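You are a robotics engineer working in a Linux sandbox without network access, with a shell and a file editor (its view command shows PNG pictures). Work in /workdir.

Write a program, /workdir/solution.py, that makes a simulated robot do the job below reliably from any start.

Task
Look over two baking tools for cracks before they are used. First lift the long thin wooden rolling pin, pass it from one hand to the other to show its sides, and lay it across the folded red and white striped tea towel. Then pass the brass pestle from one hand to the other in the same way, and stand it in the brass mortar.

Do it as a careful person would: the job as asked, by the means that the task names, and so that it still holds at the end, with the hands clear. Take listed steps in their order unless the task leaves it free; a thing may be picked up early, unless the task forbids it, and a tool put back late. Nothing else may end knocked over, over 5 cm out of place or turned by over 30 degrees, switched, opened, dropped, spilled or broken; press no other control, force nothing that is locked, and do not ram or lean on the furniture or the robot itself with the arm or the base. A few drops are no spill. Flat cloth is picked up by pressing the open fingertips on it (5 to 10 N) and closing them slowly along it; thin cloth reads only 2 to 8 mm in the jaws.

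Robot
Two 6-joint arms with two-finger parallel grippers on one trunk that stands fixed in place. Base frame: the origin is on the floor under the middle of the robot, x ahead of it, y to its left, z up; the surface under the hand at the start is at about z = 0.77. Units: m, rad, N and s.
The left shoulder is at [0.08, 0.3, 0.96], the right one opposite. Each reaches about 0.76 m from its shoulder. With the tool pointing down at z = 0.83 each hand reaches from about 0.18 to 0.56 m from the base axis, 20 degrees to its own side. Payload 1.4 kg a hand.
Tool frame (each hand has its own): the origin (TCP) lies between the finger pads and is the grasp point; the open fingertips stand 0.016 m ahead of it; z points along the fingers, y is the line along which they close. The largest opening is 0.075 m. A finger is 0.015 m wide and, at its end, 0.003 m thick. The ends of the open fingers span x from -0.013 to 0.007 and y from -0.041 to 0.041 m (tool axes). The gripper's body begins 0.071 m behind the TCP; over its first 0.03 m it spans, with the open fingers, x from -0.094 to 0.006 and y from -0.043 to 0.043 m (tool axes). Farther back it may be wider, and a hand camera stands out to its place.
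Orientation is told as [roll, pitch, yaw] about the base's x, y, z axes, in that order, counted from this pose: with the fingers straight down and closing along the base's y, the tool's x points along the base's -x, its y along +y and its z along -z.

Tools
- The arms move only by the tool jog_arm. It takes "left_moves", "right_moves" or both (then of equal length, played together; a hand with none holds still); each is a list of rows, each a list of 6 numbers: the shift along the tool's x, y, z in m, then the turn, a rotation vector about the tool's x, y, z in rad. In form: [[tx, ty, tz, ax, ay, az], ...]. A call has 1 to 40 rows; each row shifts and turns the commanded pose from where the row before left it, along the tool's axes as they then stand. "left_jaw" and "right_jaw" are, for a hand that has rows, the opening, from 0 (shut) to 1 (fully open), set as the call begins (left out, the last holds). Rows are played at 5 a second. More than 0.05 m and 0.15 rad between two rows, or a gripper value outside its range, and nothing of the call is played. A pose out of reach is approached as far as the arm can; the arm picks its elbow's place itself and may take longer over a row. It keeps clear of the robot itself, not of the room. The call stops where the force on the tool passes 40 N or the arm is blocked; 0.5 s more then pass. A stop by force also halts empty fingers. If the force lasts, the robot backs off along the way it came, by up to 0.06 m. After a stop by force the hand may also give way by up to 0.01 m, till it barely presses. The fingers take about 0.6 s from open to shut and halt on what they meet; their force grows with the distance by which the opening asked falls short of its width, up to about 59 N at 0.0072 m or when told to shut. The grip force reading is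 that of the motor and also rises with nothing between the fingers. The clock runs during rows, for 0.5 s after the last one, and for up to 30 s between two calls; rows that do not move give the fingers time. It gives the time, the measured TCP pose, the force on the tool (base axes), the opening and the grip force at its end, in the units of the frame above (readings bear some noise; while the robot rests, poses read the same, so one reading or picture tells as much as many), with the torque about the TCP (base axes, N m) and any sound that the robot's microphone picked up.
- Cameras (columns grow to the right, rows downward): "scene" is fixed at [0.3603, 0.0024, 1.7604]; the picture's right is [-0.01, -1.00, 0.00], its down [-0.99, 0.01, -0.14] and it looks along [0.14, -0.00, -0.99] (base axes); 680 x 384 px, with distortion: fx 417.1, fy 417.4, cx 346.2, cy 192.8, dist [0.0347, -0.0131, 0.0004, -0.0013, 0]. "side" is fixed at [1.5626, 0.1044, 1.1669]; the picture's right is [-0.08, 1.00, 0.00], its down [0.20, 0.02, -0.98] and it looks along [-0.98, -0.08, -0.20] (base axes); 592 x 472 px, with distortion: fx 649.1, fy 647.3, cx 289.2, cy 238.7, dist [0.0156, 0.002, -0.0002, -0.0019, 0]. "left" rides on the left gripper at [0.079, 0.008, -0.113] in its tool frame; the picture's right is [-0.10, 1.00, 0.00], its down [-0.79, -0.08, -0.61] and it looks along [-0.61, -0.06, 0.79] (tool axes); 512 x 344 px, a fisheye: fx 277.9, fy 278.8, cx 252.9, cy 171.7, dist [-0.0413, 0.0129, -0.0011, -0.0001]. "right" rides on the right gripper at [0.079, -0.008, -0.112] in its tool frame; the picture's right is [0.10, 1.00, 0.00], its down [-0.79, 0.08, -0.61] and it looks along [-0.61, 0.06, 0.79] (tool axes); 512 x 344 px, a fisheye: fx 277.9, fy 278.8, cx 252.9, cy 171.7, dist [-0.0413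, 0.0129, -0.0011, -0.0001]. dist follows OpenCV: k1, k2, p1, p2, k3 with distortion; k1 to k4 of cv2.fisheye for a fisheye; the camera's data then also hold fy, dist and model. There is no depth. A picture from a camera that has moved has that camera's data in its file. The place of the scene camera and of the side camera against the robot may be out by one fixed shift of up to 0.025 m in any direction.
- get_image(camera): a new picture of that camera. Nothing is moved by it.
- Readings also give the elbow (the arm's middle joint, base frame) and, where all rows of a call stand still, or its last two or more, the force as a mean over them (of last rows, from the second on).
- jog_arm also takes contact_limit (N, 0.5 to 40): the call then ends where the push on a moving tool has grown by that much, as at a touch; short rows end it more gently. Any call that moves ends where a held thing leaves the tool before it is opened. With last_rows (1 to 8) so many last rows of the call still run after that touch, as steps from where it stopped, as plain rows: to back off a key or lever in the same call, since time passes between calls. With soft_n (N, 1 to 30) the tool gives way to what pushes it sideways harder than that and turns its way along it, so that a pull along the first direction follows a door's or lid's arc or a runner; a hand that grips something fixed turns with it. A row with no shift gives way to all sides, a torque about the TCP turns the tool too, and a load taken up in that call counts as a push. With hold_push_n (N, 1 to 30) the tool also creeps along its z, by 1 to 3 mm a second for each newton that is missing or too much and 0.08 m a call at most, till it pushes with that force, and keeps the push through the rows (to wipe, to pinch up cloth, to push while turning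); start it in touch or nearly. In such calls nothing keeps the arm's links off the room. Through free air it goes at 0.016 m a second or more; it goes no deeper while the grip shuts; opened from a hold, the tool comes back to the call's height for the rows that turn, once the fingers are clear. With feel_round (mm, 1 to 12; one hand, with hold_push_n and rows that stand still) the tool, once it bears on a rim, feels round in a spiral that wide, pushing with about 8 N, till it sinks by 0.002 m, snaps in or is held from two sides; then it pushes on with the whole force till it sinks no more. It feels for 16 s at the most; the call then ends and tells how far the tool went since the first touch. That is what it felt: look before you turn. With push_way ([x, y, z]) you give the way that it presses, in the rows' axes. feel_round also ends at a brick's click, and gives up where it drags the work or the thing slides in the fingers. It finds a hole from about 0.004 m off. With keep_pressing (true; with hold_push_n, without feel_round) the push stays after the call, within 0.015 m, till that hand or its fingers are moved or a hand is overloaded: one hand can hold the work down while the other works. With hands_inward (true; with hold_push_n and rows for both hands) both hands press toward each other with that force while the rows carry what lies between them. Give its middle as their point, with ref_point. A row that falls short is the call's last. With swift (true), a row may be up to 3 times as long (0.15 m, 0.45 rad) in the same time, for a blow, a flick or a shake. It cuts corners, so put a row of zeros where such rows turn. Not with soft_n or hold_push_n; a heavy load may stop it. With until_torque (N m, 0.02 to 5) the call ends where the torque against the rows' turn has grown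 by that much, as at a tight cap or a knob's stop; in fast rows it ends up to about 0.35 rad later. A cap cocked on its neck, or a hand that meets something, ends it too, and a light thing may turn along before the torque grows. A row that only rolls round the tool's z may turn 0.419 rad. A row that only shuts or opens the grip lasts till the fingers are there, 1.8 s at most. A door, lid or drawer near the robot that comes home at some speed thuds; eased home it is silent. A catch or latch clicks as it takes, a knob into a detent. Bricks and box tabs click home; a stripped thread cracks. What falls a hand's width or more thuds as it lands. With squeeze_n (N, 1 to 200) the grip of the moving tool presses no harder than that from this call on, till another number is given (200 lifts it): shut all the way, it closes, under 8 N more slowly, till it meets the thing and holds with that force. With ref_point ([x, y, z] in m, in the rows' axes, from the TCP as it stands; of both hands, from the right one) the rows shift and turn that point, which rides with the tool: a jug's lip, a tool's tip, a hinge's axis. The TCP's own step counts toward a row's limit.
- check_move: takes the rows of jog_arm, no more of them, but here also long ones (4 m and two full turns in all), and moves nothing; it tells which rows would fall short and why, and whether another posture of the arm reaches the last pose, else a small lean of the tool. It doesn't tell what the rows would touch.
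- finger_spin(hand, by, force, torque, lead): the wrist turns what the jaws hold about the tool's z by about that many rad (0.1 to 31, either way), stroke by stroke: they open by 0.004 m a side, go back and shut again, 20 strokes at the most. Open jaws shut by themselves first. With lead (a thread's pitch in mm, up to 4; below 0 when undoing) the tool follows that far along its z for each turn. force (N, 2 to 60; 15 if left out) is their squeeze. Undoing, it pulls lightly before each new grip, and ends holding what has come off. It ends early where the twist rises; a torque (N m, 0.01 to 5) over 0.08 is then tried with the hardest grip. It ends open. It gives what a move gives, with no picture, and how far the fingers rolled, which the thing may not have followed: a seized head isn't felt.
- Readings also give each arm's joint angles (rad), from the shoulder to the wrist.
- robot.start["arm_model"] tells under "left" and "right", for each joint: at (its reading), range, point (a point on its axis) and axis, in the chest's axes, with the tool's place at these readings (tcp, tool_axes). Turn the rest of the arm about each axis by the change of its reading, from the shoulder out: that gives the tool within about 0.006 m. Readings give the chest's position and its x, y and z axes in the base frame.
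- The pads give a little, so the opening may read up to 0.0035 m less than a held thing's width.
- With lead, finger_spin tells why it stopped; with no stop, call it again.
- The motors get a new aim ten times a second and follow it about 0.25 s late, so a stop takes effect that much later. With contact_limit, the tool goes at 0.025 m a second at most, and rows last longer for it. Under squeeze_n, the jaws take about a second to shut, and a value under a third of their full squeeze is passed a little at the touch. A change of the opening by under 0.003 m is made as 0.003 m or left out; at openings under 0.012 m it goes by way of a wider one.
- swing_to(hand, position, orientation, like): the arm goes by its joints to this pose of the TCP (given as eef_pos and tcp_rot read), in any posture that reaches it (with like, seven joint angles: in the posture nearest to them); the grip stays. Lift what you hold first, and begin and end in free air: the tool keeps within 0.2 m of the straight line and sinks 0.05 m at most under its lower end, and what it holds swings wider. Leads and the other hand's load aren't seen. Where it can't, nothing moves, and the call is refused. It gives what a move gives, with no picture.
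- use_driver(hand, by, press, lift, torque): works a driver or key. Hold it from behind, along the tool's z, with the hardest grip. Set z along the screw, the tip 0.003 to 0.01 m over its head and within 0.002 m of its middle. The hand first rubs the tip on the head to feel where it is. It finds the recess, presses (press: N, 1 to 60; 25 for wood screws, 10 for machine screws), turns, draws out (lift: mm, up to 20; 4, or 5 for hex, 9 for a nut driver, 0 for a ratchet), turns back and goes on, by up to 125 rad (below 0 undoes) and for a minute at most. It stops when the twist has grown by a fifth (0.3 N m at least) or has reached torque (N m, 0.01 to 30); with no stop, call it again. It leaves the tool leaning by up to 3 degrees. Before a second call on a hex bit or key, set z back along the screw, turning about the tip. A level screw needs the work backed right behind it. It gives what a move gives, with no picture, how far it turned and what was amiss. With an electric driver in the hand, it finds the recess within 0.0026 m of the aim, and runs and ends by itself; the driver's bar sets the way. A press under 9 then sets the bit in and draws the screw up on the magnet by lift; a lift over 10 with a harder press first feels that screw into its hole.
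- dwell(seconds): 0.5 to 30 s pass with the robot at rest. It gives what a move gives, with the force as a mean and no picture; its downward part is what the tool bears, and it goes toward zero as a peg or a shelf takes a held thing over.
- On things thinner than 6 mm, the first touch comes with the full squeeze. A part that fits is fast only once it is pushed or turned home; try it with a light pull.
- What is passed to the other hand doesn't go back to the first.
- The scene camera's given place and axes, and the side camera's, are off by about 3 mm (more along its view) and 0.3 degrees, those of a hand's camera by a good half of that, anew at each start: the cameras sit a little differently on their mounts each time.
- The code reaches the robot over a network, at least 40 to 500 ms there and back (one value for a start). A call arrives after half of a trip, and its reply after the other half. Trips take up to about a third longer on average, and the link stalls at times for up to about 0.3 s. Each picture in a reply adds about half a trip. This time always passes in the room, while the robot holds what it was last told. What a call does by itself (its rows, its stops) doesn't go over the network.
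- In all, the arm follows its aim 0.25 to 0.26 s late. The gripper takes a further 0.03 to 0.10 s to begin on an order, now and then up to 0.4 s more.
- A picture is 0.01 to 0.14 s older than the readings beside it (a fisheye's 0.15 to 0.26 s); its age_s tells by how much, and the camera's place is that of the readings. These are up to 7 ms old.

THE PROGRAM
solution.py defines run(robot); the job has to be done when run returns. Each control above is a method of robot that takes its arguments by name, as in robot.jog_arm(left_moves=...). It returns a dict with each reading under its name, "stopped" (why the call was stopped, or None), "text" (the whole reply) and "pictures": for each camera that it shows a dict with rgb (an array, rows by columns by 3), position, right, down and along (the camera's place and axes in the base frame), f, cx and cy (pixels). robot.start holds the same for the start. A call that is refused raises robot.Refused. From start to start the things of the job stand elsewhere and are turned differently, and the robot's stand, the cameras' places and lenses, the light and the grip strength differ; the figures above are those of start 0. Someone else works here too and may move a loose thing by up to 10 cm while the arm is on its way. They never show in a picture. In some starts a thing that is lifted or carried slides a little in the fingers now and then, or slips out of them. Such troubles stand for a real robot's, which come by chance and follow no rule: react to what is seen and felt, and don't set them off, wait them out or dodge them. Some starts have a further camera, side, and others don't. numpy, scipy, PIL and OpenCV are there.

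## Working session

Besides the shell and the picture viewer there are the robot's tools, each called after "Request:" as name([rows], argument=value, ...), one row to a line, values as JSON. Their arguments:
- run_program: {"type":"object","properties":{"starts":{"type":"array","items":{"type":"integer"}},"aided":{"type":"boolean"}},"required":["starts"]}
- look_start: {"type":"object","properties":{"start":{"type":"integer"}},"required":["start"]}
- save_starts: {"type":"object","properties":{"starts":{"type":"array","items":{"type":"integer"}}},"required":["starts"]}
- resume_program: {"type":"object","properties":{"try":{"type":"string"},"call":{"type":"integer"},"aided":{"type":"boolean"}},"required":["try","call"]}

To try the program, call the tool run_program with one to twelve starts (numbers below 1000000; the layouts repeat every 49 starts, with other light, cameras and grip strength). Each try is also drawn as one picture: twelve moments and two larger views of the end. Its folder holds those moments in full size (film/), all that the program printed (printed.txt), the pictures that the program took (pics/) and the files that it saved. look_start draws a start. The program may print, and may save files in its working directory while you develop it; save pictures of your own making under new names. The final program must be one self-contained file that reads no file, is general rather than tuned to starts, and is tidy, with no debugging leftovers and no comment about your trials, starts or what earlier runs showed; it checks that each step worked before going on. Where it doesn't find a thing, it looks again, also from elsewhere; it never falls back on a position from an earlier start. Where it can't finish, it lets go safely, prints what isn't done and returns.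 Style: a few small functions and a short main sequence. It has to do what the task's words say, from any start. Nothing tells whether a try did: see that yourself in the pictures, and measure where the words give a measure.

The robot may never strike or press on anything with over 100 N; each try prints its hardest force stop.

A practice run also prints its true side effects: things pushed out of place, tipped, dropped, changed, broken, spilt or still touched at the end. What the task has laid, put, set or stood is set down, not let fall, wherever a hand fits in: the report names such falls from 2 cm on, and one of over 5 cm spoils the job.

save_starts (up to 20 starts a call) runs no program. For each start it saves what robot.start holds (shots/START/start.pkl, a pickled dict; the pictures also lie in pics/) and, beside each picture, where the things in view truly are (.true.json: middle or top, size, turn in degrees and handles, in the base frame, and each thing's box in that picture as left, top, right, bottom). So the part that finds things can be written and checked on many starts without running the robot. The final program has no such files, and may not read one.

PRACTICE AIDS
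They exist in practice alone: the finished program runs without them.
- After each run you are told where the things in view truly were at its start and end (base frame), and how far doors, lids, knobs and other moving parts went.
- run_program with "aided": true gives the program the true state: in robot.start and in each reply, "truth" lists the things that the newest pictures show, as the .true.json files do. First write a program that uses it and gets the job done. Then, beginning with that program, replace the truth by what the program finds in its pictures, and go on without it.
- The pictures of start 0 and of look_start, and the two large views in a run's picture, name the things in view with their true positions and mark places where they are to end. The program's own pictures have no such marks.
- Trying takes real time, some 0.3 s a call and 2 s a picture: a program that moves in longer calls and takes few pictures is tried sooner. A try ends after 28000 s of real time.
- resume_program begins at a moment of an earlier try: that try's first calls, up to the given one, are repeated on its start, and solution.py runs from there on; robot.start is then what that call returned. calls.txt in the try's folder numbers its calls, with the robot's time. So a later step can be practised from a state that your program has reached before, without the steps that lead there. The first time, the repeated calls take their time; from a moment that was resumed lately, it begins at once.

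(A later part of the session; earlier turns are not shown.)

```bash
cd /workdir && cat src/c_see.py; cat tools/devtail.py
```

```text
# ---------------------------------------------------------------- pictures

CELL = 0.0025
GRID = np.stack(np.meshgrid(np.arange(0.1, 1.05, CELL), np.arange(-0.65, 0.6, CELL), indexing="ij"), -1)


def disc(size):
    return cv2.getStructuringElement(cv2.MORPH_ELLIPSE, (int(size) | 1, int(size) | 1))


def morph(image, operation, size):
    return cv2.morphologyEx(image.astype(np.float32), operation, disc(size))


def blur(image, sigma):
    return cv2.GaussianBlur(image.astype(np.float32), (0, 0), sigma)


class View:
    """A picture with its camera, and its colours as log ratios to the cloth's white."""

    def __init__(self, picture):
        self.place = np.array(picture["position"], float)
        self.axes = np.array([picture["right"], picture["down"], picture["along"]], float).T
        self.focal = np.array([picture["f"], picture.get("fy", picture["f"])])
        self.centre = np.array([picture["cx"], picture["cy"]])
        self.lens = np.r_[picture.get("dist", []), np.zeros(5)][:5]
        self.fisheye, self.anchored = picture.get("model") == "fisheye", True
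        rgb = blur(picture["rgb"], 0.6) + 6
        pale = (rgb.min(2) > 0.72 * rgb.max(2)) & (rgb.min(2) > 0.5 * np.percentile(rgb, 90))
        tone = np.log(rgb / np.median(rgb[pale] if pale.any() else rgb.reshape(-1, 3), 0))
        self.red, self.yellow, self.light = tone[..., 0] - tone[..., 1], tone[..., 1] - tone[..., 2], tone[..., 1]
        self.sight = self.unproject(np.indices(rgb.shape[1::-1]).T.astype(float))
        self.hidden = (self.light < -0.7) & (abs(self.red) < 0.2) & (self.yellow < 0.15)

    def bend(self, angle):
        return np.polyval(np.r_[self.lens[3::-1], 1], angle ** 2)

    def project(self, points):
        x, y, z = np.moveaxis((points - self.place) @ self.axes, -1, 0)
        if self.fisheye:
            radius = np.hypot(x, y) + 1e-12
            angle = np.minimum(np.arctan2(radius, z), 1.5)
            return vector(x, y) * (angle * self.bend(angle) / radius)[..., None] * self.focal + self.centre
        k1, k2, p1, p2, k3 = self.lens
        x, y = np.clip([x, y] / np.maximum(z, 1e-3), -1.3, 1.3)
        q = x * x + y * y
        gain = 1 + q * (k1 + q * (k2 + q * k3)) + 2 * (p1 * y + p2 * x)
        return vector(x * gain + p2 * q, y * gain + p1 * q) * self.focal + self.centre

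    def unproject(self, pixels):
        """Rays in the camera's axes."""
        plane = (pixels - self.centre) / self.focal
        if self.fisheye:
            angle = radius = length(plane) + 1e-12
            for _ in range(4):
                angle = radius / self.bend(angle)
            return np.dstack([plane * (np.sin(angle) / radius)[..., None], np.cos(angle)])
        plane = cv2.undistortPoints(plane.reshape(-1, 1, 2), np.eye(3), self.lens).reshape(plane.shape)
        return unit(vector(plane[..., 0], plane[..., 1], 1.0))

    def carry(self, pivot, shift, turn):
        self.place, self.axes = pivot + shift + turn @ (self.place - pivot), turn @ self.axes

    def covered(self, balls):
        """The pixels that look at any of the balls."""
        towards = (balls[:, :3] - self.place) @ self.axes
        clear = length(towards) > balls[:, 3] + 0.03
        tangent = np.sqrt(length(towards[clear]) ** 2 - balls[clear, 3] ** 2)
        return (self.sight.astype(np.float32) @ (towards[clear].T / tangent).astype(np.float32) > 1).any(-1)

    def from_above(self, image, z):
        """The image laid onto GRID at height z; zero where the camera does not see it well."""
        points = vector(GRID[..., 0], GRID[..., 1], z)
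        uv = self.project(points).astype(np.float32)
        steep = length(points - self.place) < 3 * (self.place[2] - z)
        return cv2.remap(image.astype(np.float32), uv[..., 0], uv[..., 1], cv2.INTER_LINEAR) * steep

    def evidence(self, colour, bulk=None):
        """+1 where the colour shows, -1 where it does not, 0 where the view is blocked.
        Glare, and patches of the colour that are wider than `bulk` pixels, tell nothing either."""
        hue = self.red / np.maximum(self.yellow, 0.01)
        wood = ramp(self.yellow, 0.06, 0.2) * ramp(hue, 0.6, 0.75) * ramp(hue, 1.9, 1.4)
        brass = ramp(self.yellow, 0.1, 0.3) * ramp(hue, -0.15, 0.0) * ramp(hue, 0.7, 0.55)
        red = ramp(self.red - np.maximum(self.yellow, 0), 0.3, 0.6)
        match, blocked = {"wood": wood, "brass": brass, "red": red}[colour], self.hidden
        if colour == "brass":
            match = morph(match, cv2.MORPH_CLOSE, 7 if self.fisheye else 3)
            blocked = blocked | (self.light > 0.35) | binary_fill_holes(match > 0.5)
        if colour == "red":
            blocked = blocked | (np.maximum(wood, brass) > 0.5)
        blocked = blocked & (match < 0.5)
        if bulk:
            blocked |= morph(match > 0.5, cv2.MORPH_OPEN, bulk) > 0
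        return (2 * match - 1) * ~blocked


def on_table(place, rays):
    """Where rays meet the table, as complex numbers."""
    points = place + rays * ((TABLE - place[..., 2:]) / np.minimum(rays[..., 2:], -0.02))
    return points[..., 0] + 1j * points[..., 1]


# ---------------------------------------------------------------- the tablecloth

def dot_rays(view):
    """Rays to the red dots of the tablecloth."""
    bump = morph(blur(view.red - 0.6 * np.maximum(view.yellow, 0), 0.5), cv2.MORPH_TOPHAT, 41 if view.fisheye else 13)
    count, labels, boxes, _ = cv2.connectedComponentsWithStats((bump > 0.25).astype(np.uint8))
    dots = []
    for label, (x, y, w, h, area) in enumerate(boxes):
        if not 6 <= area <= 1500 or min(x, y, bump.shape[1] - x - w, bump.shape[0] - y - h) == 0:
            continue
        box = np.s_[y:y + h, x:x + w]
        rays, weights = view.sight[box][labels[box] == label] @ view.axes.T, bump[box][labels[box] == label] - 0.2
        points = on_table(view.place, rays)
        narrow, wide = 4 * np.sqrt(abs(np.linalg.eigvalsh(np.cov(points.real, points.imag))))
        if rays[:, 2].max() < -0.12 and narrow > 0.007 and wide < min(0.026, 2.2 * narrow):
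            dots.append(unit(weights @ rays))
    return np.reshape(dots, (-1, 3))


def find_lattice(view):
    """Step and origin (complex numbers) of the square lattice of dots, or None."""
    dots = on_table(view.place, dot_rays(view))
    if len(dots) < 20:
        return None
    points, middle = vector(dots.real, dots.imag), dots.mean()
    gaps, nearest = cKDTree(points).query(points, 5)
    steps, pitch = (dots[nearest[:, 1:]] - dots[:, None]).ravel(), np.median(gaps[:, 1:3])
    step = pitch * np.exp(0.25j * np.angle(np.sum(steps[abs(abs(steps) / pitch - 1) < 0.1] ** 4)))
    cells = (dots[np.argsort(abs(dots - middle))[:25]] - middle) / step
    phase = np.angle(np.exp(2j * np.pi * vector(cells.real, cells.imag)).sum(0)) / (2 * np.pi)
    origin = middle + step * complex(*phase)
    for reach in (0.25, 0.4, 0.8):
        cells = (dots - origin) / step
        good = (abs(cells - np.round(cells)) < 0.1) & (abs(dots - origin) < reach)
        if good.sum() < 6:
            return None
        step, origin = np.polyfit(np.round(cells[good]), dots[good], 1)
    return step, origin


def register(view, lattice, pivot, spread):
    """The shift and the turn about `pivot` that put the view's dots on the lattice, with their
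    covariance, or None. `spread` is the likely size of the turn."""
    step, origin = lattice
    rays = dot_rays(view)
    rays = rays[abs(on_table(view.place, rays) - complex(*view.place[:2])) < 0.6]
    if len(rays) < 8:
        return None

    def cast(x):
        R = spin(x[..., 3:])
        place, turned = (pivot + x[..., :3] + apply(R, view.place - pivot))[..., None, :], rays @ back(R)
        return place, turned, (on_table(place, turned) - origin) / step

    def misses(x, cells):
        place, turned, _ = cast(x)
        nodes = np.round(cells) * step + origin
        return (unit(vector(nodes.real, nodes.imag, TABLE) - place) - turned) * view.focal[0]

    tries = np.random.default_rng(0).normal(size=(8000, 6)) * [0, 0, 0.004, spread, spread, 1.4 * spread]
    cells = cast(tries)[2]
    waves = np.exp(2j * np.pi * np.stack([cells.real, cells.imag])) @ -rays[:, 2]
    best = np.argmax(abs(waves).sum(0))
    slip = complex(*np.angle(waves[:, best])) / (2 * np.pi) * step
    x = tries[best] - [slip.real, slip.imag, 0, 0, 0, 0]
    for _ in range(3):
        cells = cast(x)[2]
        result = least_squares(lambda y: np.r_[misses(y, cells).ravel(), y / spread / np.repeat([0.6, 2], 3)],
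                               x, loss="cauchy", f_scale=1.5, x_scale=0.01)
        x = result.x
    if (length(misses(x, cast(x)[2])) < 1.5).sum() < max(8, 0.6 * len(rays)) or length(x[:3]) > spread:
        return None
    return x[:3], spin(x[3:]), np.linalg.inv(result.jac.T @ result.jac)


def bare_cloth(views, lattice):
    """The cells of GRID in which some view shows the cloth's pattern."""
    cells = (GRID[..., 0] + 1j * GRID[..., 1] - lattice[1]) / lattice[0]
    label = (cells.real % 1 * 24).astype(int) % 24 * 24 + (cells.imag % 1 * 24).astype(int) % 24
    plain = [view.from_above((abs(view.yellow) < 0.12) & ~view.hidden, TABLE) > 0.9 for view in views]

    def detail(maps):
        return np.dstack([(layer - blur(layer, 3)).clip(-0.05, 0.05) for layer in maps])

    def common(one, other):
        return blur((one * other).sum(-1), 3) + 1e-4

    maps = [[view.from_above(layer, TABLE) for layer in (view.red, 0.4 * view.light)] for view in views]
    pattern = detail([labelled_median(layer[plain[0]], label[plain[0]], np.arange(24 * 24))[label] for layer in maps[0]])
    alike = [common(seen, pattern) > 0.7 * np.sqrt(common(seen, seen) * common(pattern, pattern)) for seen in map(detail, maps)]
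    return np.logical_and(alike, plain).any(0)


# ---------------------------------------------------------------- finding things

RESTING = np.array([0.02, 0.02, 0.001, 0.004, 0.004, 0.2])
STANDING = np.array([0.01, 0.01, 0.003, 0.2, 0.2, 0.2])
HELD = np.array([0.015, 0.002, 0.015, 0.02, 0.15, 0.02])


def depth_inside(shape, middle, axis, place, rays):
    """How far (m) each ray passes inside the outline of a turned thing."""
    s, r = np.array(shape.s)[:, None], np.array(shape.r)[:, None]
    offset, cos = middle - place, rays @ axis
    sin = np.sqrt(np.maximum(1 - cos ** 2, 1e-6))
    aside = abs(rays @ np.cross(axis, offset)) / sin
    along = (cos * (rays @ offset) - axis @ offset) / sin
    body = np.minimum(np.interp(along / sin, shape.s, shape.r) - aside, s[-1] * sin - abs(along))
    squash = r * np.maximum(abs(cos), 0.02)
    x, y = aside / r, (along - s * sin) / squash
    size = np.hypot(x, y)
    return np.maximum(body, ((1 - size) * size / (np.hypot(x / r, y / squash) + 1e-9)).max(0))


def clues(view, shape, point, others):
    """The view's evidence for a thing near `point`, without the other things of its colour."""
    distance = np.clip(length(point - view.place), 0.1, 0.2 if view.fisheye else None)
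    evidence = view.evidence(shape.colour, 0.048 * view.focal[0] / distance if shape is PIN else None)
    for other, pose in others.items():
        if other is not shape and other.colour == shape.colour:
            near = view.covered(np.r_[pose[0], other.s[-1] + 0.03][None])
            evidence[near] *= depth_inside(other, *pose, view.place, view.sight[near] @ view.axes.T) < -0.003
    return evidence


def sighting(view, evidence, shape, pose):
    """The camera's place, the rays near the thing's expected outline, whether each shows the
    thing's colour, and the size of a pixel there."""
    near = view.covered(rod_balls(shape, pose) + [0, 0, 0, 0.03]) & (evidence != 0)
    if view.fisheye:
        near[::2] = near[:, ::2] = False
    return view.place, view.sight[near] @ view.axes.T, (evidence[near] + 1) / 2, length(pose[0] - view.place) / view.focal[0]


def fit(shape, pose, spread, views, others, axes=np.eye(3)):
    """Fit a thing's outline to the views, from `pose`. `spread` holds the likely shifts along and
    turns about `axes`. Returns the pose and the share of its visible outline that matches."""
    def moved(x):
        return pose[0] + axes @ (x * spread)[:3], spin(axes @ (x * spread)[3:]) @ pose[1]

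    x, maps = np.zeros(6), [clues(view, shape, pose[0], others) for view in views]
    for soft in (0.006, 0.003, 0.0):
        seen = [sighting(view, evidence, shape, moved(x)) for view, evidence in zip(views, maps)]

        def misfit(y):
            trial = moved(y)
            return np.concatenate([0.5 + 0.5 * np.tanh(depth_inside(shape, *trial, place, rays) / max(soft, pixel)) - shows
                                   for place, rays, shows, pixel in seen] + [y])

        x = least_squares(misfit, x, max_nfev=10, ftol=1e-4, xtol=1e-3).x
    shown = np.concatenate([shows[depth_inside(shape, *moved(x), place, rays) > 0] for place, rays, shows, _ in seen])
    return moved(x), shown.sum() / (len(shown) + 12)


def likeliest(shape, poses, doubts, views, others):
    """The one of many poses whose axis runs over most of the thing's colour, less its doubt."""
    points, point = rod_balls(shape, poses)[..., :3], poses[0][np.argmin(doubts)]
    scores = sum(cv2.remap(clues(view, shape, point, others), view.project(points).astype(np.float32), None, cv2.INTER_LINEAR)
                 for view in views)
    best = np.argmax(scores.mean(1) - doubts)
    return poses[0][best], poses[1][best]


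def search(evidence, shape, headings, bonus=0.0):
    """Best (score, place, heading) for a thing's footprint in a map over GRID."""
    offsets = np.arange(-int(1.5 * shape.s[-1] / CELL) - 4, int(1.5 * shape.s[-1] / CELL) + 5) * CELL
    best = (-np.inf,)
    for heading in headings:
        cells = (offsets[:, None] + 1j * offsets) * np.exp(-1j * heading)
        stencil = abs(cells) < 0.045 if shape is MORTAR else abs(cells.imag) < np.interp(cells.real, shape.s, shape.r, 0, 0)
        score = cv2.filter2D(evidence, -1, stencil.astype(np.float32) / stencil.sum(), borderType=cv2.BORDER_CONSTANT) + bonus
        if score.max() > best[0]:
            best = score.max(), GRID[np.unravel_index(score.argmax(), score.shape)], heading
    return best


def find_towel(views, before):
    """The pose of the striped square, or None. Later views only fill in what the earlier ones
    do not show, and the pose from before stands unless another fits clearly better."""
    total = np.zeros(GRID.shape[:2], np.float32)
    for view in views:
        evidence = view.from_above(view.evidence("red"), TOWEL_TOP)
        stripes = morph(evidence, cv2.MORPH_CLOSE, 0.022 / CELL)
        striped = morph((stripes > 0.5) & (evidence < 0), cv2.MORPH_DILATE, 0.05 / CELL)
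        total += np.where(stripes > 0, stripes * striped, stripes * (0.3 if view.fisheye else 1)) * (1 - abs(total))
    distance = 0.0 if before is None else length(GRID - before[0][:2])
    score, place, heading = search(total, TOWEL, np.radians(np.arange(0, 90, 5)), -ramp(distance, 0.13, 0.5))
    if before is not None and total[on_towel(vector(GRID[..., 0], GRID[..., 1], TABLE), before)].mean() > max(score - 0.1, 0.15):
        return before
    return (np.r_[place, TABLE + TOWEL.height], level(heading)) if score > 0.4 else None


def on_towel(point, towel, margin=0.0):
    return abs((point - towel[0]) @ frame(towel[1], UP))[..., :2].max(-1) < TOWEL.s[-1] - margin


def find_resting(shape, views, others):
    """The best pose and match for the mortar or a lying rod."""
    z, stride, fits = TABLE + shape.height, {PIN: 2, PESTLE: 5, MORTAR: 180}[shape], []
    for view in views:
        bulk = None if shape is MORTAR else 0.045 * view.focal[0] / (view.place[2] - z)
        evidence = view.from_above(view.evidence(shape.colour, bulk), z)
        score, place, heading = search(evidence, shape, np.radians(np.arange(0, 180, stride)))
        middle = np.r_[place, z]
        if shape is not MORTAR and TOWEL in others and on_towel(middle, others[TOWEL]):
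            middle += (view.place - middle) * (TOWEL_TOP - TABLE) / (view.place[2] - z)
        guesses = {MORTAR: [UP], PIN: [level(heading)], PESTLE: [level(heading), -level(heading)]}[shape]
        fits += [fit(shape, (middle, axis), RESTING, views, others) for axis in guesses if score > 0.2]
        if any(match > 0.78 for _, match in fits):
            break
    return max(fits, key=lambda found: found[1], default=(None, 0.0))


def find_standing(views, others):
    """The best pose and match for the pestle in the mortar, upright or leaning on the rim."""
    foot = np.r_[others[MORTAR][0][:2], MORTAR_FLOOR]
    lean, heading = (part.ravel() for part in np.meshgrid(np.arange(0, 1, 0.1), np.radians(np.arange(0, 360, 6))))
    axes = unit(UP + lean[:, None] * level(heading))
    guess = likeliest(PESTLE, (foot + PESTLE.s[-1] * axes, axes), 0.1 * lean, views, others)
    pose, match = fit(PESTLE, guess, STANDING, views, others)
    return pose, match * (length(pose[0] + PESTLE.s[0] * pose[1] - foot) < 0.035)


def find_held(shape, grip, tool, views, others):
    """The grip as it is seen, or None: the rod may have slid or swung between the pads."""
    lean, slid = (part.ravel() for part in np.meshgrid(np.arange(-100, 101) * 0.015, np.arange(-4, 5) * 0.01))
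    grips = apply(about(1, lean), grip[0] + slid[:, None] * grip[1]), apply(about(1, lean), grip[1])
    guess = likeliest(shape, carried(grips, tool), 0.3 * abs(lean) ** 0.5 + 3 * abs(slid), views, others)
    pose, match = fit(shape, guess, HELD, views, others, tool[1])
    return in_hand(pose, tool) if match > 0.6 else None


def locate(shape, views, others, before):
    """The pose of a thing that is not held, or None; it is first sought where it was before."""
    if shape is TOWEL:
        return find_towel(views, before)
    if before is not None:
        pose, match = fit(shape, before, RESTING, views, others)
        if match > 0.78 and length(pose[0] - before[0]) < 0.015:
            return pose
    fits = [find_resting(shape, views, others)]
    if shape is PESTLE and MORTAR in others:
        fits.append(find_standing(views, others))
    pose, match = max(fits, key=lambda found: found[1])
    return pose if match > 0.62 else None



# ================================================================ development only
import pickle as _pk, time as _tm, traceback as _tb
np.set_printoptions(precision=1, suppress=True, linewidth=200)
_N = {PIN: 'thin rolling pin', PESTLE: 'brass pestle', MORTAR: 'brass mortar', TOWEL: 'folded tea towel'}
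_S = dict(log=[], n=0, truth={}, ref=None, t=0.0, work=None, out=[])


def _say(*a):
    _S['out'].append(f"[{_S['n']:3d} {_S['t']:5.1f}] " + ' '.join(str(x) for x in a))


class _Proxy:
    def __init__(s, robot):
        s.robot, s.start, s.Refused = robot, robot.start, robot.Refused
        s.note(robot.start)
        _S['log'].append(dict(kind='start', reply=robot.start))

    def note(s, r):
        _S['t'] = r.get('time', _S['t'])
        t = r.get('truth') or []
        for x in (t['things'] if isinstance(t, dict) else t):
            _S['truth'][x['name']] = x

    def jog_arm(s, **k):
        r = s.robot.jog_arm(**k); _S['n'] += 1; s.note(r); w = _S['work']
        _S['log'].append(dict(kind='jog', n=_S['n'], args=k, reply={a: b for a, b in r.items() if a != 'pictures'},
                              aim=[a.aim for a in w.arms], err=[a.error.copy() for a in w.arms],
                              load=[a.load and (a.load[0].name, a.load[1]) for a in w.arms]))
        if r['stopped'] or 'as far' in r['text'] or 'sound' in r['text'].lower() or 'thud' in r['text']:
            _say('!!', r['text'].split('time:')[0][:300].replace('\n', ' '), r.get('sound'))
        return r

    def get_image(s, **k):
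        r = s.robot.get_image(**k); _S['n'] += 1; s.note(r); w = _S['work']
        _S['log'].append(dict(kind='pic', n=_S['n'], args=k, reply=r, err=[a.error.copy() for a in w.arms],
                              joints=[a.joints.copy() for a in w.arms], gap=[a.gap for a in w.arms],
                              load=[a.load and (a.load[0].name, a.load[1]) for a in w.arms],
                              poses={a.name: b for a, b in w.table.poses.items()}))
        return r


def _cmp(shape, pose):
    t = _S['truth'].get(_N[shape])
    o = f"{shape.name[:3]}{(pose[0] * 1000).round().astype(int)}"
    if shape is not MORTAR:
        o += f"h{np.degrees(np.arctan2(pose[1][1], pose[1][0])):.0f} s{np.degrees(np.arcsin(pose[1][2].clip(-1, 1))):.1f}"
    if t is None:
        return o
    if _S['ref'] is None and shape is MORTAR:
        _S['ref'] = (pose[0] - t['centre']) * [1, 1, 0]
    return o + f" err{(pose[0] - t['centre'] - (0 if _S['ref'] is None else _S['ref'])) * 1000} tilt{t['tilt']}"


def _wrap(owner, name, after):
    f = getattr(owner, name) if owner else globals()[name]

    def g(*a, **k):
        r = f(*a, **k); o = after(r, *a, **k)
        if o: _say(name, o)
        return r
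    setattr(owner, name, g) if owner else globals().__setitem__(name, g)


def _grip(g):
    m, a = g; c = m - (m @ a) * a
    return f"st{-(m @ a) * 1000:.0f} ln{np.degrees(np.arctan2(a[2] * -np.sign(a[0]), abs(a[0]))):.1f} w{-np.sign(a[0]):.0f} off{c * 1000}"


def _held(r, w, arm, *a):
    return f"{arm.hand} gap{arm.gap * 1000:.1f} {_grip(arm.load[1])} " + _cmp(arm.load[0], carried(arm.load[1], arm.tool())) if arm.load else None


def _force(arm):
    return np.array([x for x in _S['log'] if x['kind'] == 'jog'][-1]['reply'][arm.hand + '_force'])


_wrap(Work, 'find', lambda r, w, v, shapes: ' | '.join(_cmp(s, w.table.poses[s]) if s in w.table.poses else 'NO ' + s.name for s in sorted(shapes, key=lambda s: s is not MORTAR)))
_wrap(None, 'register', lambda r, *a: 'none' if r is None else f"{r[0] * 1000}{np.degrees(twist(r[1]))}")
_wrap(None, 'check_grip', _held)
_wrap(None, 'clasp', _held)
_wrap(None, 'fit', lambda r, shape, pose, spread, views, *a: f"{shape.name[:3]} m{r[1]:.2f}" if r[1] < 0.85 or len(a) > 1 else None)
_wrap(None, 'check_place', lambda r, w, shape, v: f"{r * 1000:.1f} " + _cmp(shape, w.table.poses[shape]))
_wrap(Work, 'slide', lambda r, w, arm, goal, *a: f"{arm.hand} miss{(arm.tool()[0] - arm.tool(goal)[0]) * 1000}{np.degrees(twist(arm.tool()[1] @ arm.tool(goal)[1].T))} F{_force(arm)}")
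_wrap(None, 'touch_down', lambda r, w, arm, goal: f"miss{(arm.tool()[0] - arm.tool(goal)[0]) * 1000} F{_force(arm)} " + _held(r, w, arm))
_wrap(None, 'plan_route', lambda r, t, arm, goal: f"{arm.hand} to{(arm.tool(goal)[0] * 1000).round()} worst{strain(t, arm, r[1:-1], arm.gap, arm.load, arm.other.body()).max():.1f}")
_wrap(None, 'plan_take', lambda r, t, arm, shape, *a: f"{arm.hand} {r[0]:.1f}")
_wrap(None, 'plan_goal', lambda r, t, arm, shape, *a: f"{arm.hand} {r[0]:.1f} {_grip(r[2])}")
_init, _print = Work.__init__, print


def _work_init(w, robot):
    _S['work'] = w; _init(w, robot)


def print(*a):
    _say(*a); _print(f"[{_S['n']}]", *a)


Work.__init__, _run = _work_init, run


def run(robot):
    t0 = _tm.process_time()
    try:
        _run(_Proxy(robot))
    except Exception:
        print(_tb.format_exc())
    finally:
        _print('calls', _S['n'], 'time', _S['t'], 'cpu', round(_tm.process_time() - t0))
        open('dev.txt', 'w').write('\n'.join(_S['out']) + '\n')
        _pk.dump(_S['log'], open('log.pkl', 'wb'))
```

```bash
cd /workdir && grep -v "plan_route\|register" runs/012_start34/dev.txt | cut -c1-220 | head -40; echo; grep -v "plan_route\|register" runs/012_start15/dev.txt | cut -c1-220 | head -40
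```

```text
[  1   3.3] slide left miss[ 0.2  0.6 -1.6][-0.   0.   0.1] F[ 0.5 -0.4 -1.9]
[  3   9.3] slide right miss[ 1.8 -1.2  0.4][ 0.1 -0.3  0.1] F[-0.4 -0.1 -1.7]
[  7  12.6] fit pes m0.00
[  7  12.6] find mor[ 634 -127  808] err[ 0.   0.  -0.5] tilt0 | tea[ 455 -363  778]h70 s0.0 err[ 1.  -1.5  0.5] tilt0 | rol[560  56 781]h38 s-0.0 err[-0.7 -0.   0.2] tilt0 | pes[695 -20 784]h-52 s0.0 err[ 0.1 -1.2 -0.3]
[  7  12.6] plan_take left 4.5
[  7  12.6] plan_goal right 14.4 st114 ln17.2 w1 off[0. 0. 0.]
[  7  12.6] plan_take right 4.9
[  7  12.6] plan_goal left 23.9 st134 ln31.5 w-1 off[0. 0. 0.]
[  7  12.6] plan_take left 4.5
[ 10  23.6] find rol[560  56 781]h38 s-0.1 err[-1.1 -0.2 -0.5] tilt0
[ 10  23.6] check_place 0.8 rol[560  56 781]h38 s-0.1 err[-1.1 -0.2 -0.5] tilt0
[ 10  23.6] plan_take left 3.4
[ 11  27.5] slide left miss[0.3 0.1 0.3][-0.5  0.   0.2] F[ 1.5 -0.8  1.2]
[ 13  31.9] slide left miss[ 2.  -0.4  1.4][-0.1 -0.3  0.1] F[ 0.9 -0.5  2. ]
[ 14  33.9] clasp left gap21.0 st-6 ln24.9 w1 off[4.  0.  8.7] rol[560  56 781]h39 s-0.2 err[-0.9  0.6 -0.4] tilt1
[ 15  37.7] slide left miss[-0.4 -1.6 -0.4][-0.2  0.4 -0. ] F[ 3.5 -1.2 -1.5]
[ 18  37.7] fit rol m0.85
[ 18  37.7] check_grip left gap21.0 st-6 ln24.7 w1 off[4.2 0.9 9. ] rol[525  52 885]h39 s-0.6 err[-3.  -0.1 -0.3] tilt1
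[ 18  37.7] plan_goal right 14.4 st114 ln17.2 w1 off[0. 0. 0.]
[ 18  37.7] Trouble: the hands cannot meet at the rolling pin
[ 22  43.9] fit rol m0.85
[ 22  43.9] check_grip left gap21.0 st-4 ln24.6 w1 off[4.2 1.  9.1] rol[524  51 885]h39 s-0.5 err[-3.8 -0.9  0.5] tilt1
[ 24  56.3] slide left miss[ 0.4 -0.   5. ][-0.1 -0.4  0.2] F[-6.9  5.8 -1.7]
[ 26  61.2] slide left miss[ 0.4 -2.  -1.4][-0.3 -0.2 -0.1] F[-0.1  1.6 -0.6]
[ 27  63.4] touch_down miss[ 1.2 -1.2 -2.6] F[-6.1  4.5  0.4] left gap21.0 st-4 ln24.6 w1 off[4.2 1.  9.1] rol[491 -61 787]h-92 s-1.9 err[-1.1  4.8  0.6] tilt6
[ 29  68.3] slide left miss[ 1.3  0.5 -2.3][ 0.  -0.1  0.3] F[ 1.4 -2.5 -1. ]
[ 34  74.8] find mor[ 634 -127  807] err[-0.1 -0.  -0.8] tilt0 | tea[ 455 -363  778]h70 s0.0 err[ 1.  -1.5  0.5] tilt0 | rol[492 -63 785]h-93 s-1.8 err[0.1 2.1 4.2] tilt9 | pes[695 -20 784]h-52 s0.1 err[ 0.1 -1.2 -0.3] t
[ 34  74.8] plan_take left 3.8
[ 34  74.8] plan_goal right 14.4 st113 ln16.3 w1 off[0. 0. 0.]
[ 34  74.8] plan_take right 3.3
[ 34  74.8] plan_goal left 23.8 st131 ln31.5 w-1 off[0. 0. 0.]
[ 34  74.8] plan_take left 3.8
[ 37  82.5] find rol[491 -63 784]h-92 s-1.7 err[-1.4  2.2  2.7] tilt9
[ 37  82.5] check_place 2.1 rol[491 -63 784]h-92 s-1.7 err[-1.4  2.2  2.7] tilt9
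[ 37  82.5] plan_take left 3.1
[ 38  86.1] slide left miss[ 0.5  1.3 -0.5][-0.1  0.1  0. ] F[ 7.9 -5.4  1.1]
[ 40  90.6] slide left miss[ 1.2 -0.6  0.6][-0.1 -0.1 -0.1] F[-4.4  3.8  0.4]
[ 41  92.5] clasp left gap21.0 st-6 ln25.1 w1 off[ 3.3 -0.   7. ] rol[492 -63 784]h-92 s-1.7 err[0.1 2.1 2.8] tilt9
[ 42  96.3] slide left miss[1.6 1.7 0.8][0.2 0.  0. ] F[-1.  -0.2 -2.9]
[ 45  96.3] fit rol m0.90

[  1   3.4] slide left miss[ 0.7 -0.7 -1.6][ 0.   0.2 -0.2] F[ 1.  -0.4 -1.8]
[  3   9.2] slide right miss[-0.3 -0.4 -0.8][0.  0.2 0. ] F[ 0.6 -0.5 -2.6]
[  7  12.3] fit rol m0.85
[  7  12.3] fit pes m0.84
[  7  12.3] fit pes m0.01
[  7  12.3] find mor[797 -46 808] err[ 0.   0.  -0.2] tilt0 | tea[ 500 -263  778]h15 s0.0 err[-0.   5.4  0.5] tilt0 | rol[558  25 780]h45 s-0.1 err[ 1.2 -0.6 -0.6] tilt9 | pes[725  54 784]h-53 s-0.0 err[ 2.7 -3.7 -0.4] t
[  7  12.3] plan_take left 4.5
[  7  12.3] plan_goal right 14.3 st117 ln13.4 w-1 off[0. 0. 0.]
[  7  12.3] plan_take right 4.2
[  7  12.3] plan_goal left 15.8 st124 ln31.5 w-1 off[0. 0. 0.]
[  7  12.3] plan_take left 4.5
[ 10  23.7] find rol[559  24 779]h45 s-0.1 err[ 1.6 -1.  -1.8] tilt9
[ 10  23.7] check_place 1.4 rol[559  24 779]h45 s-0.1 err[ 1.6 -1.  -1.8] tilt9
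[ 10  23.7] plan_take left 3.5
[ 12  28.7] slide left miss[-0.1 -1.6  2.9][-0.3 -0.1 -0.1] F[ 8.9 -5.7  1. ]
[ 15  34.8] slide left miss[ 1.1 -0.   1.8][-0.2 -0.1 -0.2] F[ 6.1 -4.6  3.2]
[ 16  36.9] clasp left gap21.1 st-4 ln20.0 w1 off[ 3.  -0.   8.2] rol[555  28 779]h45 s-0.1 err[-0.3  0.8 -1.9] tilt9
[ 17  40.5] slide left miss[ 0.1 -1.2 -0.3][-0.1 -0.  -0.1] F[ 7.3 -5.9  0.4]
[ 20  40.5] fit rol m0.88
[ 20  40.5] check_grip left gap21.1 st-7 ln20.6 w1 off[ 4.1 -1.4 11. ] rol[530  34 881]h45 s-0.8 err[ 2.2 -0.4 -1.9] tilt9
[ 20  40.5] plan_goal right 14.3 st117 ln13.4 w-1 off[0. 0. 0.]
[ 20  40.5] Trouble: the hands cannot meet at the rolling pin
[ 24  45.4] fit rol m0.88
[ 24  45.4] check_grip left gap21.1 st-7 ln20.7 w1 off[ 4.  -1.6 10.6] rol[531  34 881]h45 s-0.9 err[ 2.5  0.  -2.8] tilt9
[ 26  55.5] slide left miss[-2.2  0.5 -5.8][ 0.5  0.7 -0.2] F[ 0.8 -0.1 -1.2]
[ 27  58.4] slide left miss[-1.7 -0.2 -1. ][ 0.1  0.3 -0.3] F[0.2 1.7 0.2]
[ 28  60.5] touch_down miss[-1.9  1.1 -3.7] F[-0.7  0.5  0.9] left gap21.1 st-7 ln20.7 w1 off[ 4.  -1.6 10.6] rol[529  38 787]h-56 s2.3 err[-2.7 -0.5 -4.1] tilt9
[ 30  65.4] slide left miss[ 0.1 -0.2 -2.5][ 0.2  0.1 -0. ] F[ 1.8 -2.6 -2.2]
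[ 35  71.0] find mor[797 -46 808] err[ 0.3 -0.3 -0. ] tilt0 | tea[ 500 -263  778]h15 s0.0 err[-0.   5.4  0.5] tilt0 | rol[528  45 784]h-56 s1.7 err[-4.3  7.3  2.8] tilt9 | pes[725  55 783]h-53 s-0.0 err[ 2.7 -3.2 -0.7] t
[ 35  71.0] plan_take left 3.4
[ 35  71.0] plan_goal right 14.3 st118 ln11.6 w-1 off[ 0.  0. -0.]
[ 35  71.0] plan_take right 7.0
[ 35  71.0] plan_goal left 15.7 st110 ln31.4 w-1 off[0. 0. 0.]
[ 35  71.0] plan_take left 3.4
[ 38  78.1] find rol[531  42 781]h-56 s1.4 err[-0.8  3.9 -0.1] tilt9
[ 38  78.1] check_place 5.8 rol[531  42 781]h-56 s1.4 err[-0.8  3.9 -0.1] tilt9
[ 38  78.1] plan_take left 3.2
[ 39  81.8] slide left miss[ 0.6 -1.1  2.4][-0.  -0.4 -0.1] F[-5.2  1.7 -0.6]
[ 40  84.3] slide left miss[-1.   1.3 -0.4][ 0.1 -0.1 -0.2] F[-0.8  1.4  1.9]
[ 41  86.2] clasp left gap21.1 st-5 ln17.0 w1 off[ 2.1 -0.   6.9] rol[532  43 781]h-56 s1.4 err[-0.7  4.6 -0.1] tilt10
```

```bash
cd /workdir && grep -v "plan_route\|register" runs/012_start6/dev.txt | cut -c1-230 | sed -n '30,120p'; echo; grep -v "plan_route\|register" runs/012_start15/dev.txt | cut -c1-220 | awk -F'[][]' '$2+0>=88 && $2+0<=100'
```

```text
[ 34  68.7] check_place 0.0 tea[ 483 -248  778]h65 s0.0 err[5.3 8.3 0.5] tilt0
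[ 34  68.7] plan_goal right 13.4 st109 ln18.7 w1 off[ 0.7 -1.5  2. ]
[ 35  74.0] slide right miss[ 1.8  0.1 -0.7][ 0.1 -0.4 -0.4] F[ 1.5 -0.2  0.2]
[ 37  78.4] slide right miss[-0.5  1.4 -2.8][-0.1  0.4 -0.1] F[-6.2  0.  -0.3]
[ 38  80.4] touch_down miss[ 2.9  1.7 -1.3] F[-0.6  0.   1.4] right gap20.9 st109 ln18.7 w1 off[ 0.7 -1.5  2. ] rol[ 486 -246  796]h-25 s0.3 err[ 7.8 -2.2 -2. ] tilt75
[ 41  80.4] fit rol m0.86
[ 41  80.4] check_grip right gap20.9 st107 ln18.5 w1 off[ 0.  -1.8  0.1] rol[ 487 -247  799]h-25 s0.6 err[ 8.6 -3.2  0.8] tilt75
[ 41  80.4] find tea[ 483 -248  778]h65 s0.0 err[5.3 8.3 0.5] tilt0
[ 41  80.4] check_place 0.0 tea[ 483 -248  778]h65 s0.0 err[5.3 8.3 0.5] tilt0
[ 43  88.3] slide right miss[ 1.  -0.2 -0.9][ 0.1 -0.1  0.2] F[ 3.8 -0.2  0. ]
[ 48  96.3] find mor[787 -33 807] err[ 0.5 -0.6 -0.8] tilt0 | tea[ 483 -248  778]h65 s0.0 err[5.3 8.3 0.5] tilt0 | rol[ 486 -246  797]h-25 s0.2 err[ 7.2 -2.9  0. ] tilt81 | pes[713  67 783]h-52 s-0.0 err[ 2.7 -4.5 -0.9] tilt91
[ 48  96.3] plan_take left 5.9
[ 48  96.3] plan_goal right 5.5 st36 ln3.3 w1 off[0. 0. 0.]
[ 48  96.3] plan_take right inf
[ 48  96.3] plan_goal left 6.4 st36 ln3.4 w1 off[ 0.  0. -0.]
[ 48  96.3] plan_take left 5.9
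[ 51 103.4] fit pes m0.71
[ 51 103.4] fit pes m0.69
[ 51 103.4] fit pes m0.71
[ 51 103.4] fit pes m0.69
[ 51 103.4] fit pes m0.71
[ 51 103.4] fit pes m0.00
[ 51 103.4] find pes[713  66 785]h-52 s-0.1 err[ 3.1 -5.2  0.7] tilt91
[ 51 103.4] check_place 1.8 pes[713  66 785]h-52 s-0.1 err[ 3.1 -5.2  0.7] tilt91
[ 51 103.4] plan_take left 5.1
[ 53 111.6] slide left miss[ 0.8 -0.2  0.3][ 0.1 -0.2 -0.1] F[ 4.4 -1.1  0.6]
[ 57 119.0] slide left miss[-0.9 -1.2 -2.6][-0.   0.3 -0. ] F[1.1 1.7 0.7]
[ 58 121.0] clasp left gap17.8 st-22 ln45.6 w1 off[1.8 0.  1.8] pes[710  63 784]h-52 s-0.1 err[ 3.4 -5.1  0.3] tilt91
[ 59 125.3] slide left miss[-0.8  1.5 -1.2][0.2 0.1 0.2] F[ 6.2 -1.9 -3.9]
[ 62 125.3] fit pes m0.93
[ 62 125.3] check_grip left gap17.8 st-25 ln49.4 w1 off[ 5.  -0.8  4.3] pes[674  97 873]h-51 s-4.1 err[ 2.4 -3.5 -3.5] tilt92
[ 62 125.3] plan_goal right 5.4 st36 ln3.3 w1 off[0. 0. 0.]
[ 67 136.4] fit pes m0.95
[ 67 136.4] check_grip left gap17.8 st-23 ln47.2 w1 off[3.4 3.1 3.1] pes[ 552 -128  903]h-54 s2.3 err[ 4.6 -3.  -1.7] tilt87
[ 68 140.2] slide right miss[ 0.5 -0.1 -0.9][0.  0.  0.1] F[-3.5 -1.5 -0.5]
[ 69 142.3] slide right miss[0.9 0.4 1. ][ 0.2 -0.1  0.3] F[-3.8 -0.7  1.1]
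[ 70 144.3] clasp right gap18.9 st36 ln3.3 w1 off[-0.  -0.  -0.8] pes[ 554 -126  906]h-54 s2.3 err[ 6.5 -1.   0.5] tilt88
[ 72 148.8] slide left miss[ 1.7 -0.1 -0.9][-0.1  0.3  0.2] F[ 0.8 -1.7 -1.5]
[ 73 153.4] plan_goal right 5.1 st36 ln3.3 w1 off[-0.  -0.  -0.8]
[ 78 165.4] fit pes m0.93
[ 78 165.4] check_grip right gap18.9 st47 ln5.8 w1 off[ -1.1  -0.7 -10.4] pes[760 -43 955]h15 s88.0 err[ 9.6 -8.3 -4.8] tilt1
[ 78 165.4] find mor[788 -35 806] err[ 1.9 -2.6 -1.5] tilt0
[ 78 165.4] check_place 2.5 mor[788 -35 806] err[ 1.9 -2.6 -1.5] tilt0
[ 78 165.4] plan_goal right 12.9 st47 ln5.8 w1 off[ -1.1  -0.7 -10.4]
[ 83 176.6] fit pes m0.91
[ 83 176.6] check_grip right gap18.9 st45 ln8.2 w1 off[ -1.8  -1.1 -12.6] pes[762 -43 981]h-161 s89.1 err[ 7.8 -5.7 -2.1] tilt3
[ 83 176.6] find mor[789 -36 805] err[ 2.9 -3.  -2.5] tilt0
[ 83 176.6] check_place 1.5 mor[789 -36 805] err[ 2.9 -3.  -2.5] tilt0
[ 83 176.6] plan_goal right 20.0 st45 ln8.2 w1 off[ -1.8  -1.1 -12.6]
[ 84 181.5] slide right miss[-0.7 -0.1  7.8][ 0.   0.1 -0.2] F[-3.2  0.  -1.1]
[ 86 186.8] !!  None
[ 86 186.8] Trouble: stopped in row 5 (right hand): the arm was blocked; the commanded pose is now the measured one
[ 88 196.5] !!  None
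[ 88 196.5] Trouble: stopped in row 23 (right hand): the arm was blocked; the commanded pose is now the measured one
[ 90 202.1] slide right miss[-2.2 -3.1 21.4][ 1.4 -3.9 -0.1] F[ 5.   2.1 -4.1]
[ 93 202.1] find mor[748 -46 808] err[ 1.2 -2.3  0.1] tilt0 | tea[ 483 -248  778]h65 s0.0 err[5.3 8.3 0.5] tilt0 | rol[ 489 -246  797]h-25 s0.2 err[ 9.3 -3.6 -0.1] tilt81
[ 93 202.1] plan_goal right 1.4 st45 ln8.2 w1 off[ -1.8  -1.1 -12.6]
[ 98 213.2] fit pes m0.95
[ 98 213.2] check_grip right gap19.1 st44 ln-5.0 w1 off[ 0.6 -0.7 -7.3] pes[756 -46 987]h-160 s72.5 err[ 7.4 -9.2 -3.4] tilt18
[ 98 213.2] find mor[749 -47 806] err[ 2.  -2.8 -1.9] tilt0
[ 98 213.2] check_place 2.2 mor[749 -47 806] err[ 2.  -2.8 -1.9] tilt0
[ 98 213.2] plan_goal right 0.7 st44 ln-5.0 w1 off[ 0.6 -0.7 -7.3]
[103 220.2] fit pes m0.94
[103 220.2] check_grip right gap19.1 st37 ln-4.7 w1 off[ 0.5 -0.1 -6.1] pes[742 -50 993]h-167 s85.5 err[ 6.8 -8.2  5.1] tilt5
[103 220.2] find mor[751 -47 805] err[ 3.3 -3.6 -2.6] tilt0
[103 220.2] check_place 1.7 mor[751 -47 805] err[ 3.3 -3.6 -2.6] tilt0
[103 220.2] plan_goal right 0.7 st37 ln-4.7 w1 off[ 0.5 -0.1 -6.1]
[107 230.0] slide right miss[ 0.9  1.4 12.8][ 0.1 -0.   0.3] F[ 0.3  1.  -1.6]
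[111 238.2] slide right miss[0.6 0.3 9.7][-0.2  0.2  0.1] F[-14.8  -4.3   0.9]
[112 241.2] touch_down miss[3.8 1.8 1.6] F[-8.9 -3.1 -0.3] right gap19.1 st37 ln-4.7 w1 off[ 0.5 -0.1 -6.1] pes[754 -46 870]h-179 s89.7 err[ 9.2 -5.7  4.6] tilt1
[115 241.2] fit pes m0.95
[115 241.2] check_grip right gap19.1 st46 ln-8.1 w1 off[ 1.1 -0.2 -7.8] pes[756 -45 860]h-162 s86.3 err[10.3 -5.5 -5.4] tilt1
[115 241.2] find mor[751 -48 805] err[ 3.3 -4.4 -2.9] tilt0
[115 241.2] check_place 0.8 mor[751 -48 805] err[ 3.3 -4.4 -2.9] tilt0
[117 248.2] slide right miss[ 0.8 -0.7 19.8][ 1.5 -4.   0. ] F[ 6.1  2.1 -0.7]
[122 256.6] fit pes m0.83
[122 256.6] find mor[749 -45 806] err[ 2.1 -1.7 -2.3] tilt0 | tea[ 483 -248  778]h65 s0.0 err[5.3 8.3 0.5] tilt0 | rol[ 487 -246  797]h-25 s0.0 err[ 7.3 -2.9 -0.1] tilt81 | pes[753 -39 860]h-160 s86.3 err[ 6.3  0.1 -5.2] tilt0

[ 89 186.9] slide left miss[-0.5  0.5 -3.5][0.3 0.3 0.2] F[ 5.4  0.1 -0.8]
[ 91 191.3] slide left miss[ 0.9 -0.3  0.3][-0.1 -0.1  0.2] F[-12.8   4.8   1.8]
[ 92 193.2] clasp left gap17.8 st-22 ln45.4 w1 off[4.1 0.  4. ] pes[731  52 783]h-52 s-0.0 err[11.6 -4.2 -1.4] tilt91
[ 93 197.8] slide left miss[ 0.4  1.  -3.8][0.1 0.4 0.2] F[ 7.8 -3.2 -3.3]
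[ 96 197.8] fit pes m0.96
[ 96 197.8] check_grip left gap17.8 st-22 ln49.8 w1 off[ 6.2 -3.8  5.2] pes[688  88 868]h-51 s-4.8 err[ 2.8 -1.1 -4. ] tilt92
[ 96 197.8] plan_goal right 1.7 st35 ln-4.4 w1 off[-0.  0. -0.]
[ 96 197.8] Trouble: the hands cannot meet at the pestle
[100 202.9] fit pes m0.96
[100 202.9] check_grip left gap17.8 st-22 ln50.6 w1 off[ 6.6 -3.5  5.5] pes[688  88 867]h-51 s-5.6 err[ 2.8 -0.7 -4.8] tilt92
```

```bash
cd /workdir && cat tools/tr.py; python tools/tr.py 012_start6 pes 72 112 | cut -c1-220; ls runs/012_start6 runs/012_start6/film
```

```text
import sys; sys.path.insert(0,'/workdir/tools')
from rp import *
log,w=logof(sys.argv[1]); sh={'pin':PIN,'pes':PESTLE,'mor':MORTAR,'tow':TOWEL}[sys.argv[2]]
for e in log[1:]:
    if not int(sys.argv[3])<=e['n']<=int(sys.argv[4]) or e['kind']!='jog': continue
    r=e['reply']; t=r.get('truth') or []
    t={x['name']:x for x in (t['things'] if isinstance(t,dict) else t)}
    p=t.get(N[sh])
    o=f"{e['n']} t{r.get('time',0):.1f} "
    for a,er in zip(w.arms,e['err']):
        a.read(r); a.error=er
        if a.hand+'_moves' in e['args']:
            o+=f" {a.hand[0]} rows{len(e['args'][a.hand+'_moves'])} at{a.tool()[0]*1000} gap{a.gap*1000:.1f} F{np.array(r[a.hand+'_force'])}"
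    if p: o+=f" | {p['centre']} yaw{p['yaw']} t{p['tilt']} ft{p['foot_top_z']}"
    print(o)
72 t148.8  l rows9 at[546.7 -72.3 982.4] gap49.8 F[ 0.8 -1.7 -1.5] | [0.535, -0.136, 0.896] yaw-106.0 t87 ft[0.876, 0.917]
73 t153.4  l rows20 at[306.5 398.8 965.4] gap74.7 F[2.2 1.3 1.2] | [0.535, -0.136, 0.896] yaw-106.0 t87 ft[0.875, 0.916]
74 t161.5  r rows30 at[ 770.6  -37.2 1002.2] gap18.9 F[-5.7 -2.2 -1.7] | [0.74, -0.042, 0.96] yaw-29.0 t1 ft[0.879, 1.041]
75 t165.4  l rows16 at[ 628.3  129.3 1003. ] gap74.7 F[-8.1  2.3 -3.6] | [0.74, -0.043, 0.96] yaw-29.0 t1 ft[0.879, 1.041]
79 t175.0  r rows30 at[ 773.   -38.6 1026.2] gap18.9 F[-5.2 -1.1 -1.8] | [0.744, -0.046, 0.983] yaw-29.0 t3 ft[0.901, 1.065]
80 t176.6  l rows5 at[621.7 129.4 999.3] gap74.7 F[ 3.9 -0.5  2.3] | [0.744, -0.046, 0.983] yaw-29.0 t3 ft[0.901, 1.065]
84 t181.5  r rows9 at[ 770.3  -40.8 1010.4] gap18.9 F[-3.2  0.  -1.1] | [0.745, -0.045, 0.969] yaw-29.0 t6 ft[0.886, 1.052]
85 t184.7  r rows13 at[783.4 -36.5 894.9] gap18.9 F[ 9.6  3.8 -8.7] | [0.761, -0.039, 0.966] yaw-30.0 t15 ft[0.882, 1.05]
86 t186.8  r rows5 at[786.  -34.4 946.7] gap18.9 F[ 1.1  0.3 -1.5] | [0.747, -0.043, 0.934] yaw-29.0 t11 ft[0.85, 1.018]
87 t190.6  l rows16 at[304.3 397.6 963.2] gap74.7 F[2.6 0.3 0.9] | [0.741, -0.046, 0.912] yaw-29.0 t9 ft[0.828, 0.995]
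88 t196.5  r rows23 at[739.8 -51.1 985.6] gap19.2 F[-9.1 -3.3 -1. ] | [0.704, -0.062, 0.875] yaw-30.0 t15 ft[0.791, 0.959]
89 t198.1  l rows5 at[307.3 397.5 963.2] gap74.7 F[ 0.3 -0.6 -0.7] | [0.731, -0.052, 0.939] yaw-31.0 t22 ft[0.856, 1.023]
90 t202.1  r rows15 at[ 685.5  -72.2 1042.1] gap19.1 F[ 5.   2.1 -4.1] | [0.68, -0.071, 1.005] yaw-30.0 t23 ft[0.921, 1.088]
94 t209.4  r rows17 at[ 749.6  -47.5 1031.1] gap19.1 F[13.   5.1 -5.6] | [0.738, -0.045, 0.99] yaw-29.0 t18 ft[0.906, 1.074]
95 t213.2  l rows16 at[ 609.   119.9 1011.1] gap74.7 F[-8.1  1.3 -4. ] | [0.738, -0.045, 0.99] yaw-29.0 t18 ft[0.906, 1.074]
99 t218.5  r rows11 at[ 745.   -48.5 1030.2] gap19.1 F[ 2.8  0.4 -5.2] | [0.725, -0.05, 0.988] yaw-28.0 t5 ft[0.905, 1.07]
100 t220.2  l rows5 at[604.8 121.4 999.4] gap74.7 F[ 0.5 -0.2 -0.6] | [0.725, -0.05, 0.988] yaw-28.0 t5 ft[0.905, 1.071]
104 t225.0  r rows8 at[ 743.1  -48.9 1041.2] gap19.1 F[-2.9 -1.7 -2. ] | [0.725, -0.05, 1.0] yaw-28.0 t7 ft[0.917, 1.083]
105 t226.8  r rows6 at[ 745.4  -48.5 1021.6] gap19.1 F[-8.1 -2.5 -2.6] | [0.72, -0.052, 0.979] yaw-28.0 t1 ft[0.898, 1.061]
106 t228.4  r rows5 at[ 744.7  -49.5 1018.6] gap19.1 F[-0.1 -0.7 -0.9] | [0.722, -0.051, 0.977] yaw-28.0 t1 ft[0.896, 1.058]
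107 t230.0  r rows5 at[ 746.2  -47.6 1006.7] gap19.1 F[ 0.3  1.  -1.6] | [0.723, -0.05, 0.965] yaw-27.0 t1 ft[0.884, 1.046]
108 t233.2  r rows13 at[763.1 -42.5 954.1] gap19.1 F[-8.3 -2.6 -1.2] | [0.741, -0.045, 0.913] yaw-28.0 t6 ft[0.83, 0.996]
109 t235.0  r rows6 at[757.  -44.8 932.3] gap19.1 F[ 5.1  1.5 -4.1] | [0.733, -0.048, 0.891] yaw-28.0 t2 ft[0.809, 0.972]
110 t236.6  r rows5 at[755.1 -45.6 925.6] gap19.1 F[-2.7 -0.4 -3.6] | [0.731, -0.049, 0.885] yaw-28.0 t1 ft[0.803, 0.966]
111 t238.2  r rows5 at[756.9 -44.9 919.4] gap19.1 F[-14.8  -4.3   0.9] | [0.732, -0.049, 0.88] yaw-28.0 t1 ft[0.798, 0.961]
112 t241.2  r rows12 at[760.1 -43.4 906.3] gap19.1 F[-8.9 -3.1 -0.3] | [0.735, -0.048, 0.865] yaw-28.0 t1 ft[0.784, 0.947]
runs/012_start6:
calls.txt
dev.txt
film
film.png
log.pkl
pics
printed.txt
solution.py

runs/012_start6/film:
00_0s.png
01_20s.png
02_43s.png
03_69s.png
04_88s.png
05_104s.png
06_125s.png
07_144s.png
08_175s.png
09_203s.png
10_233s.png
11_258s.png
```

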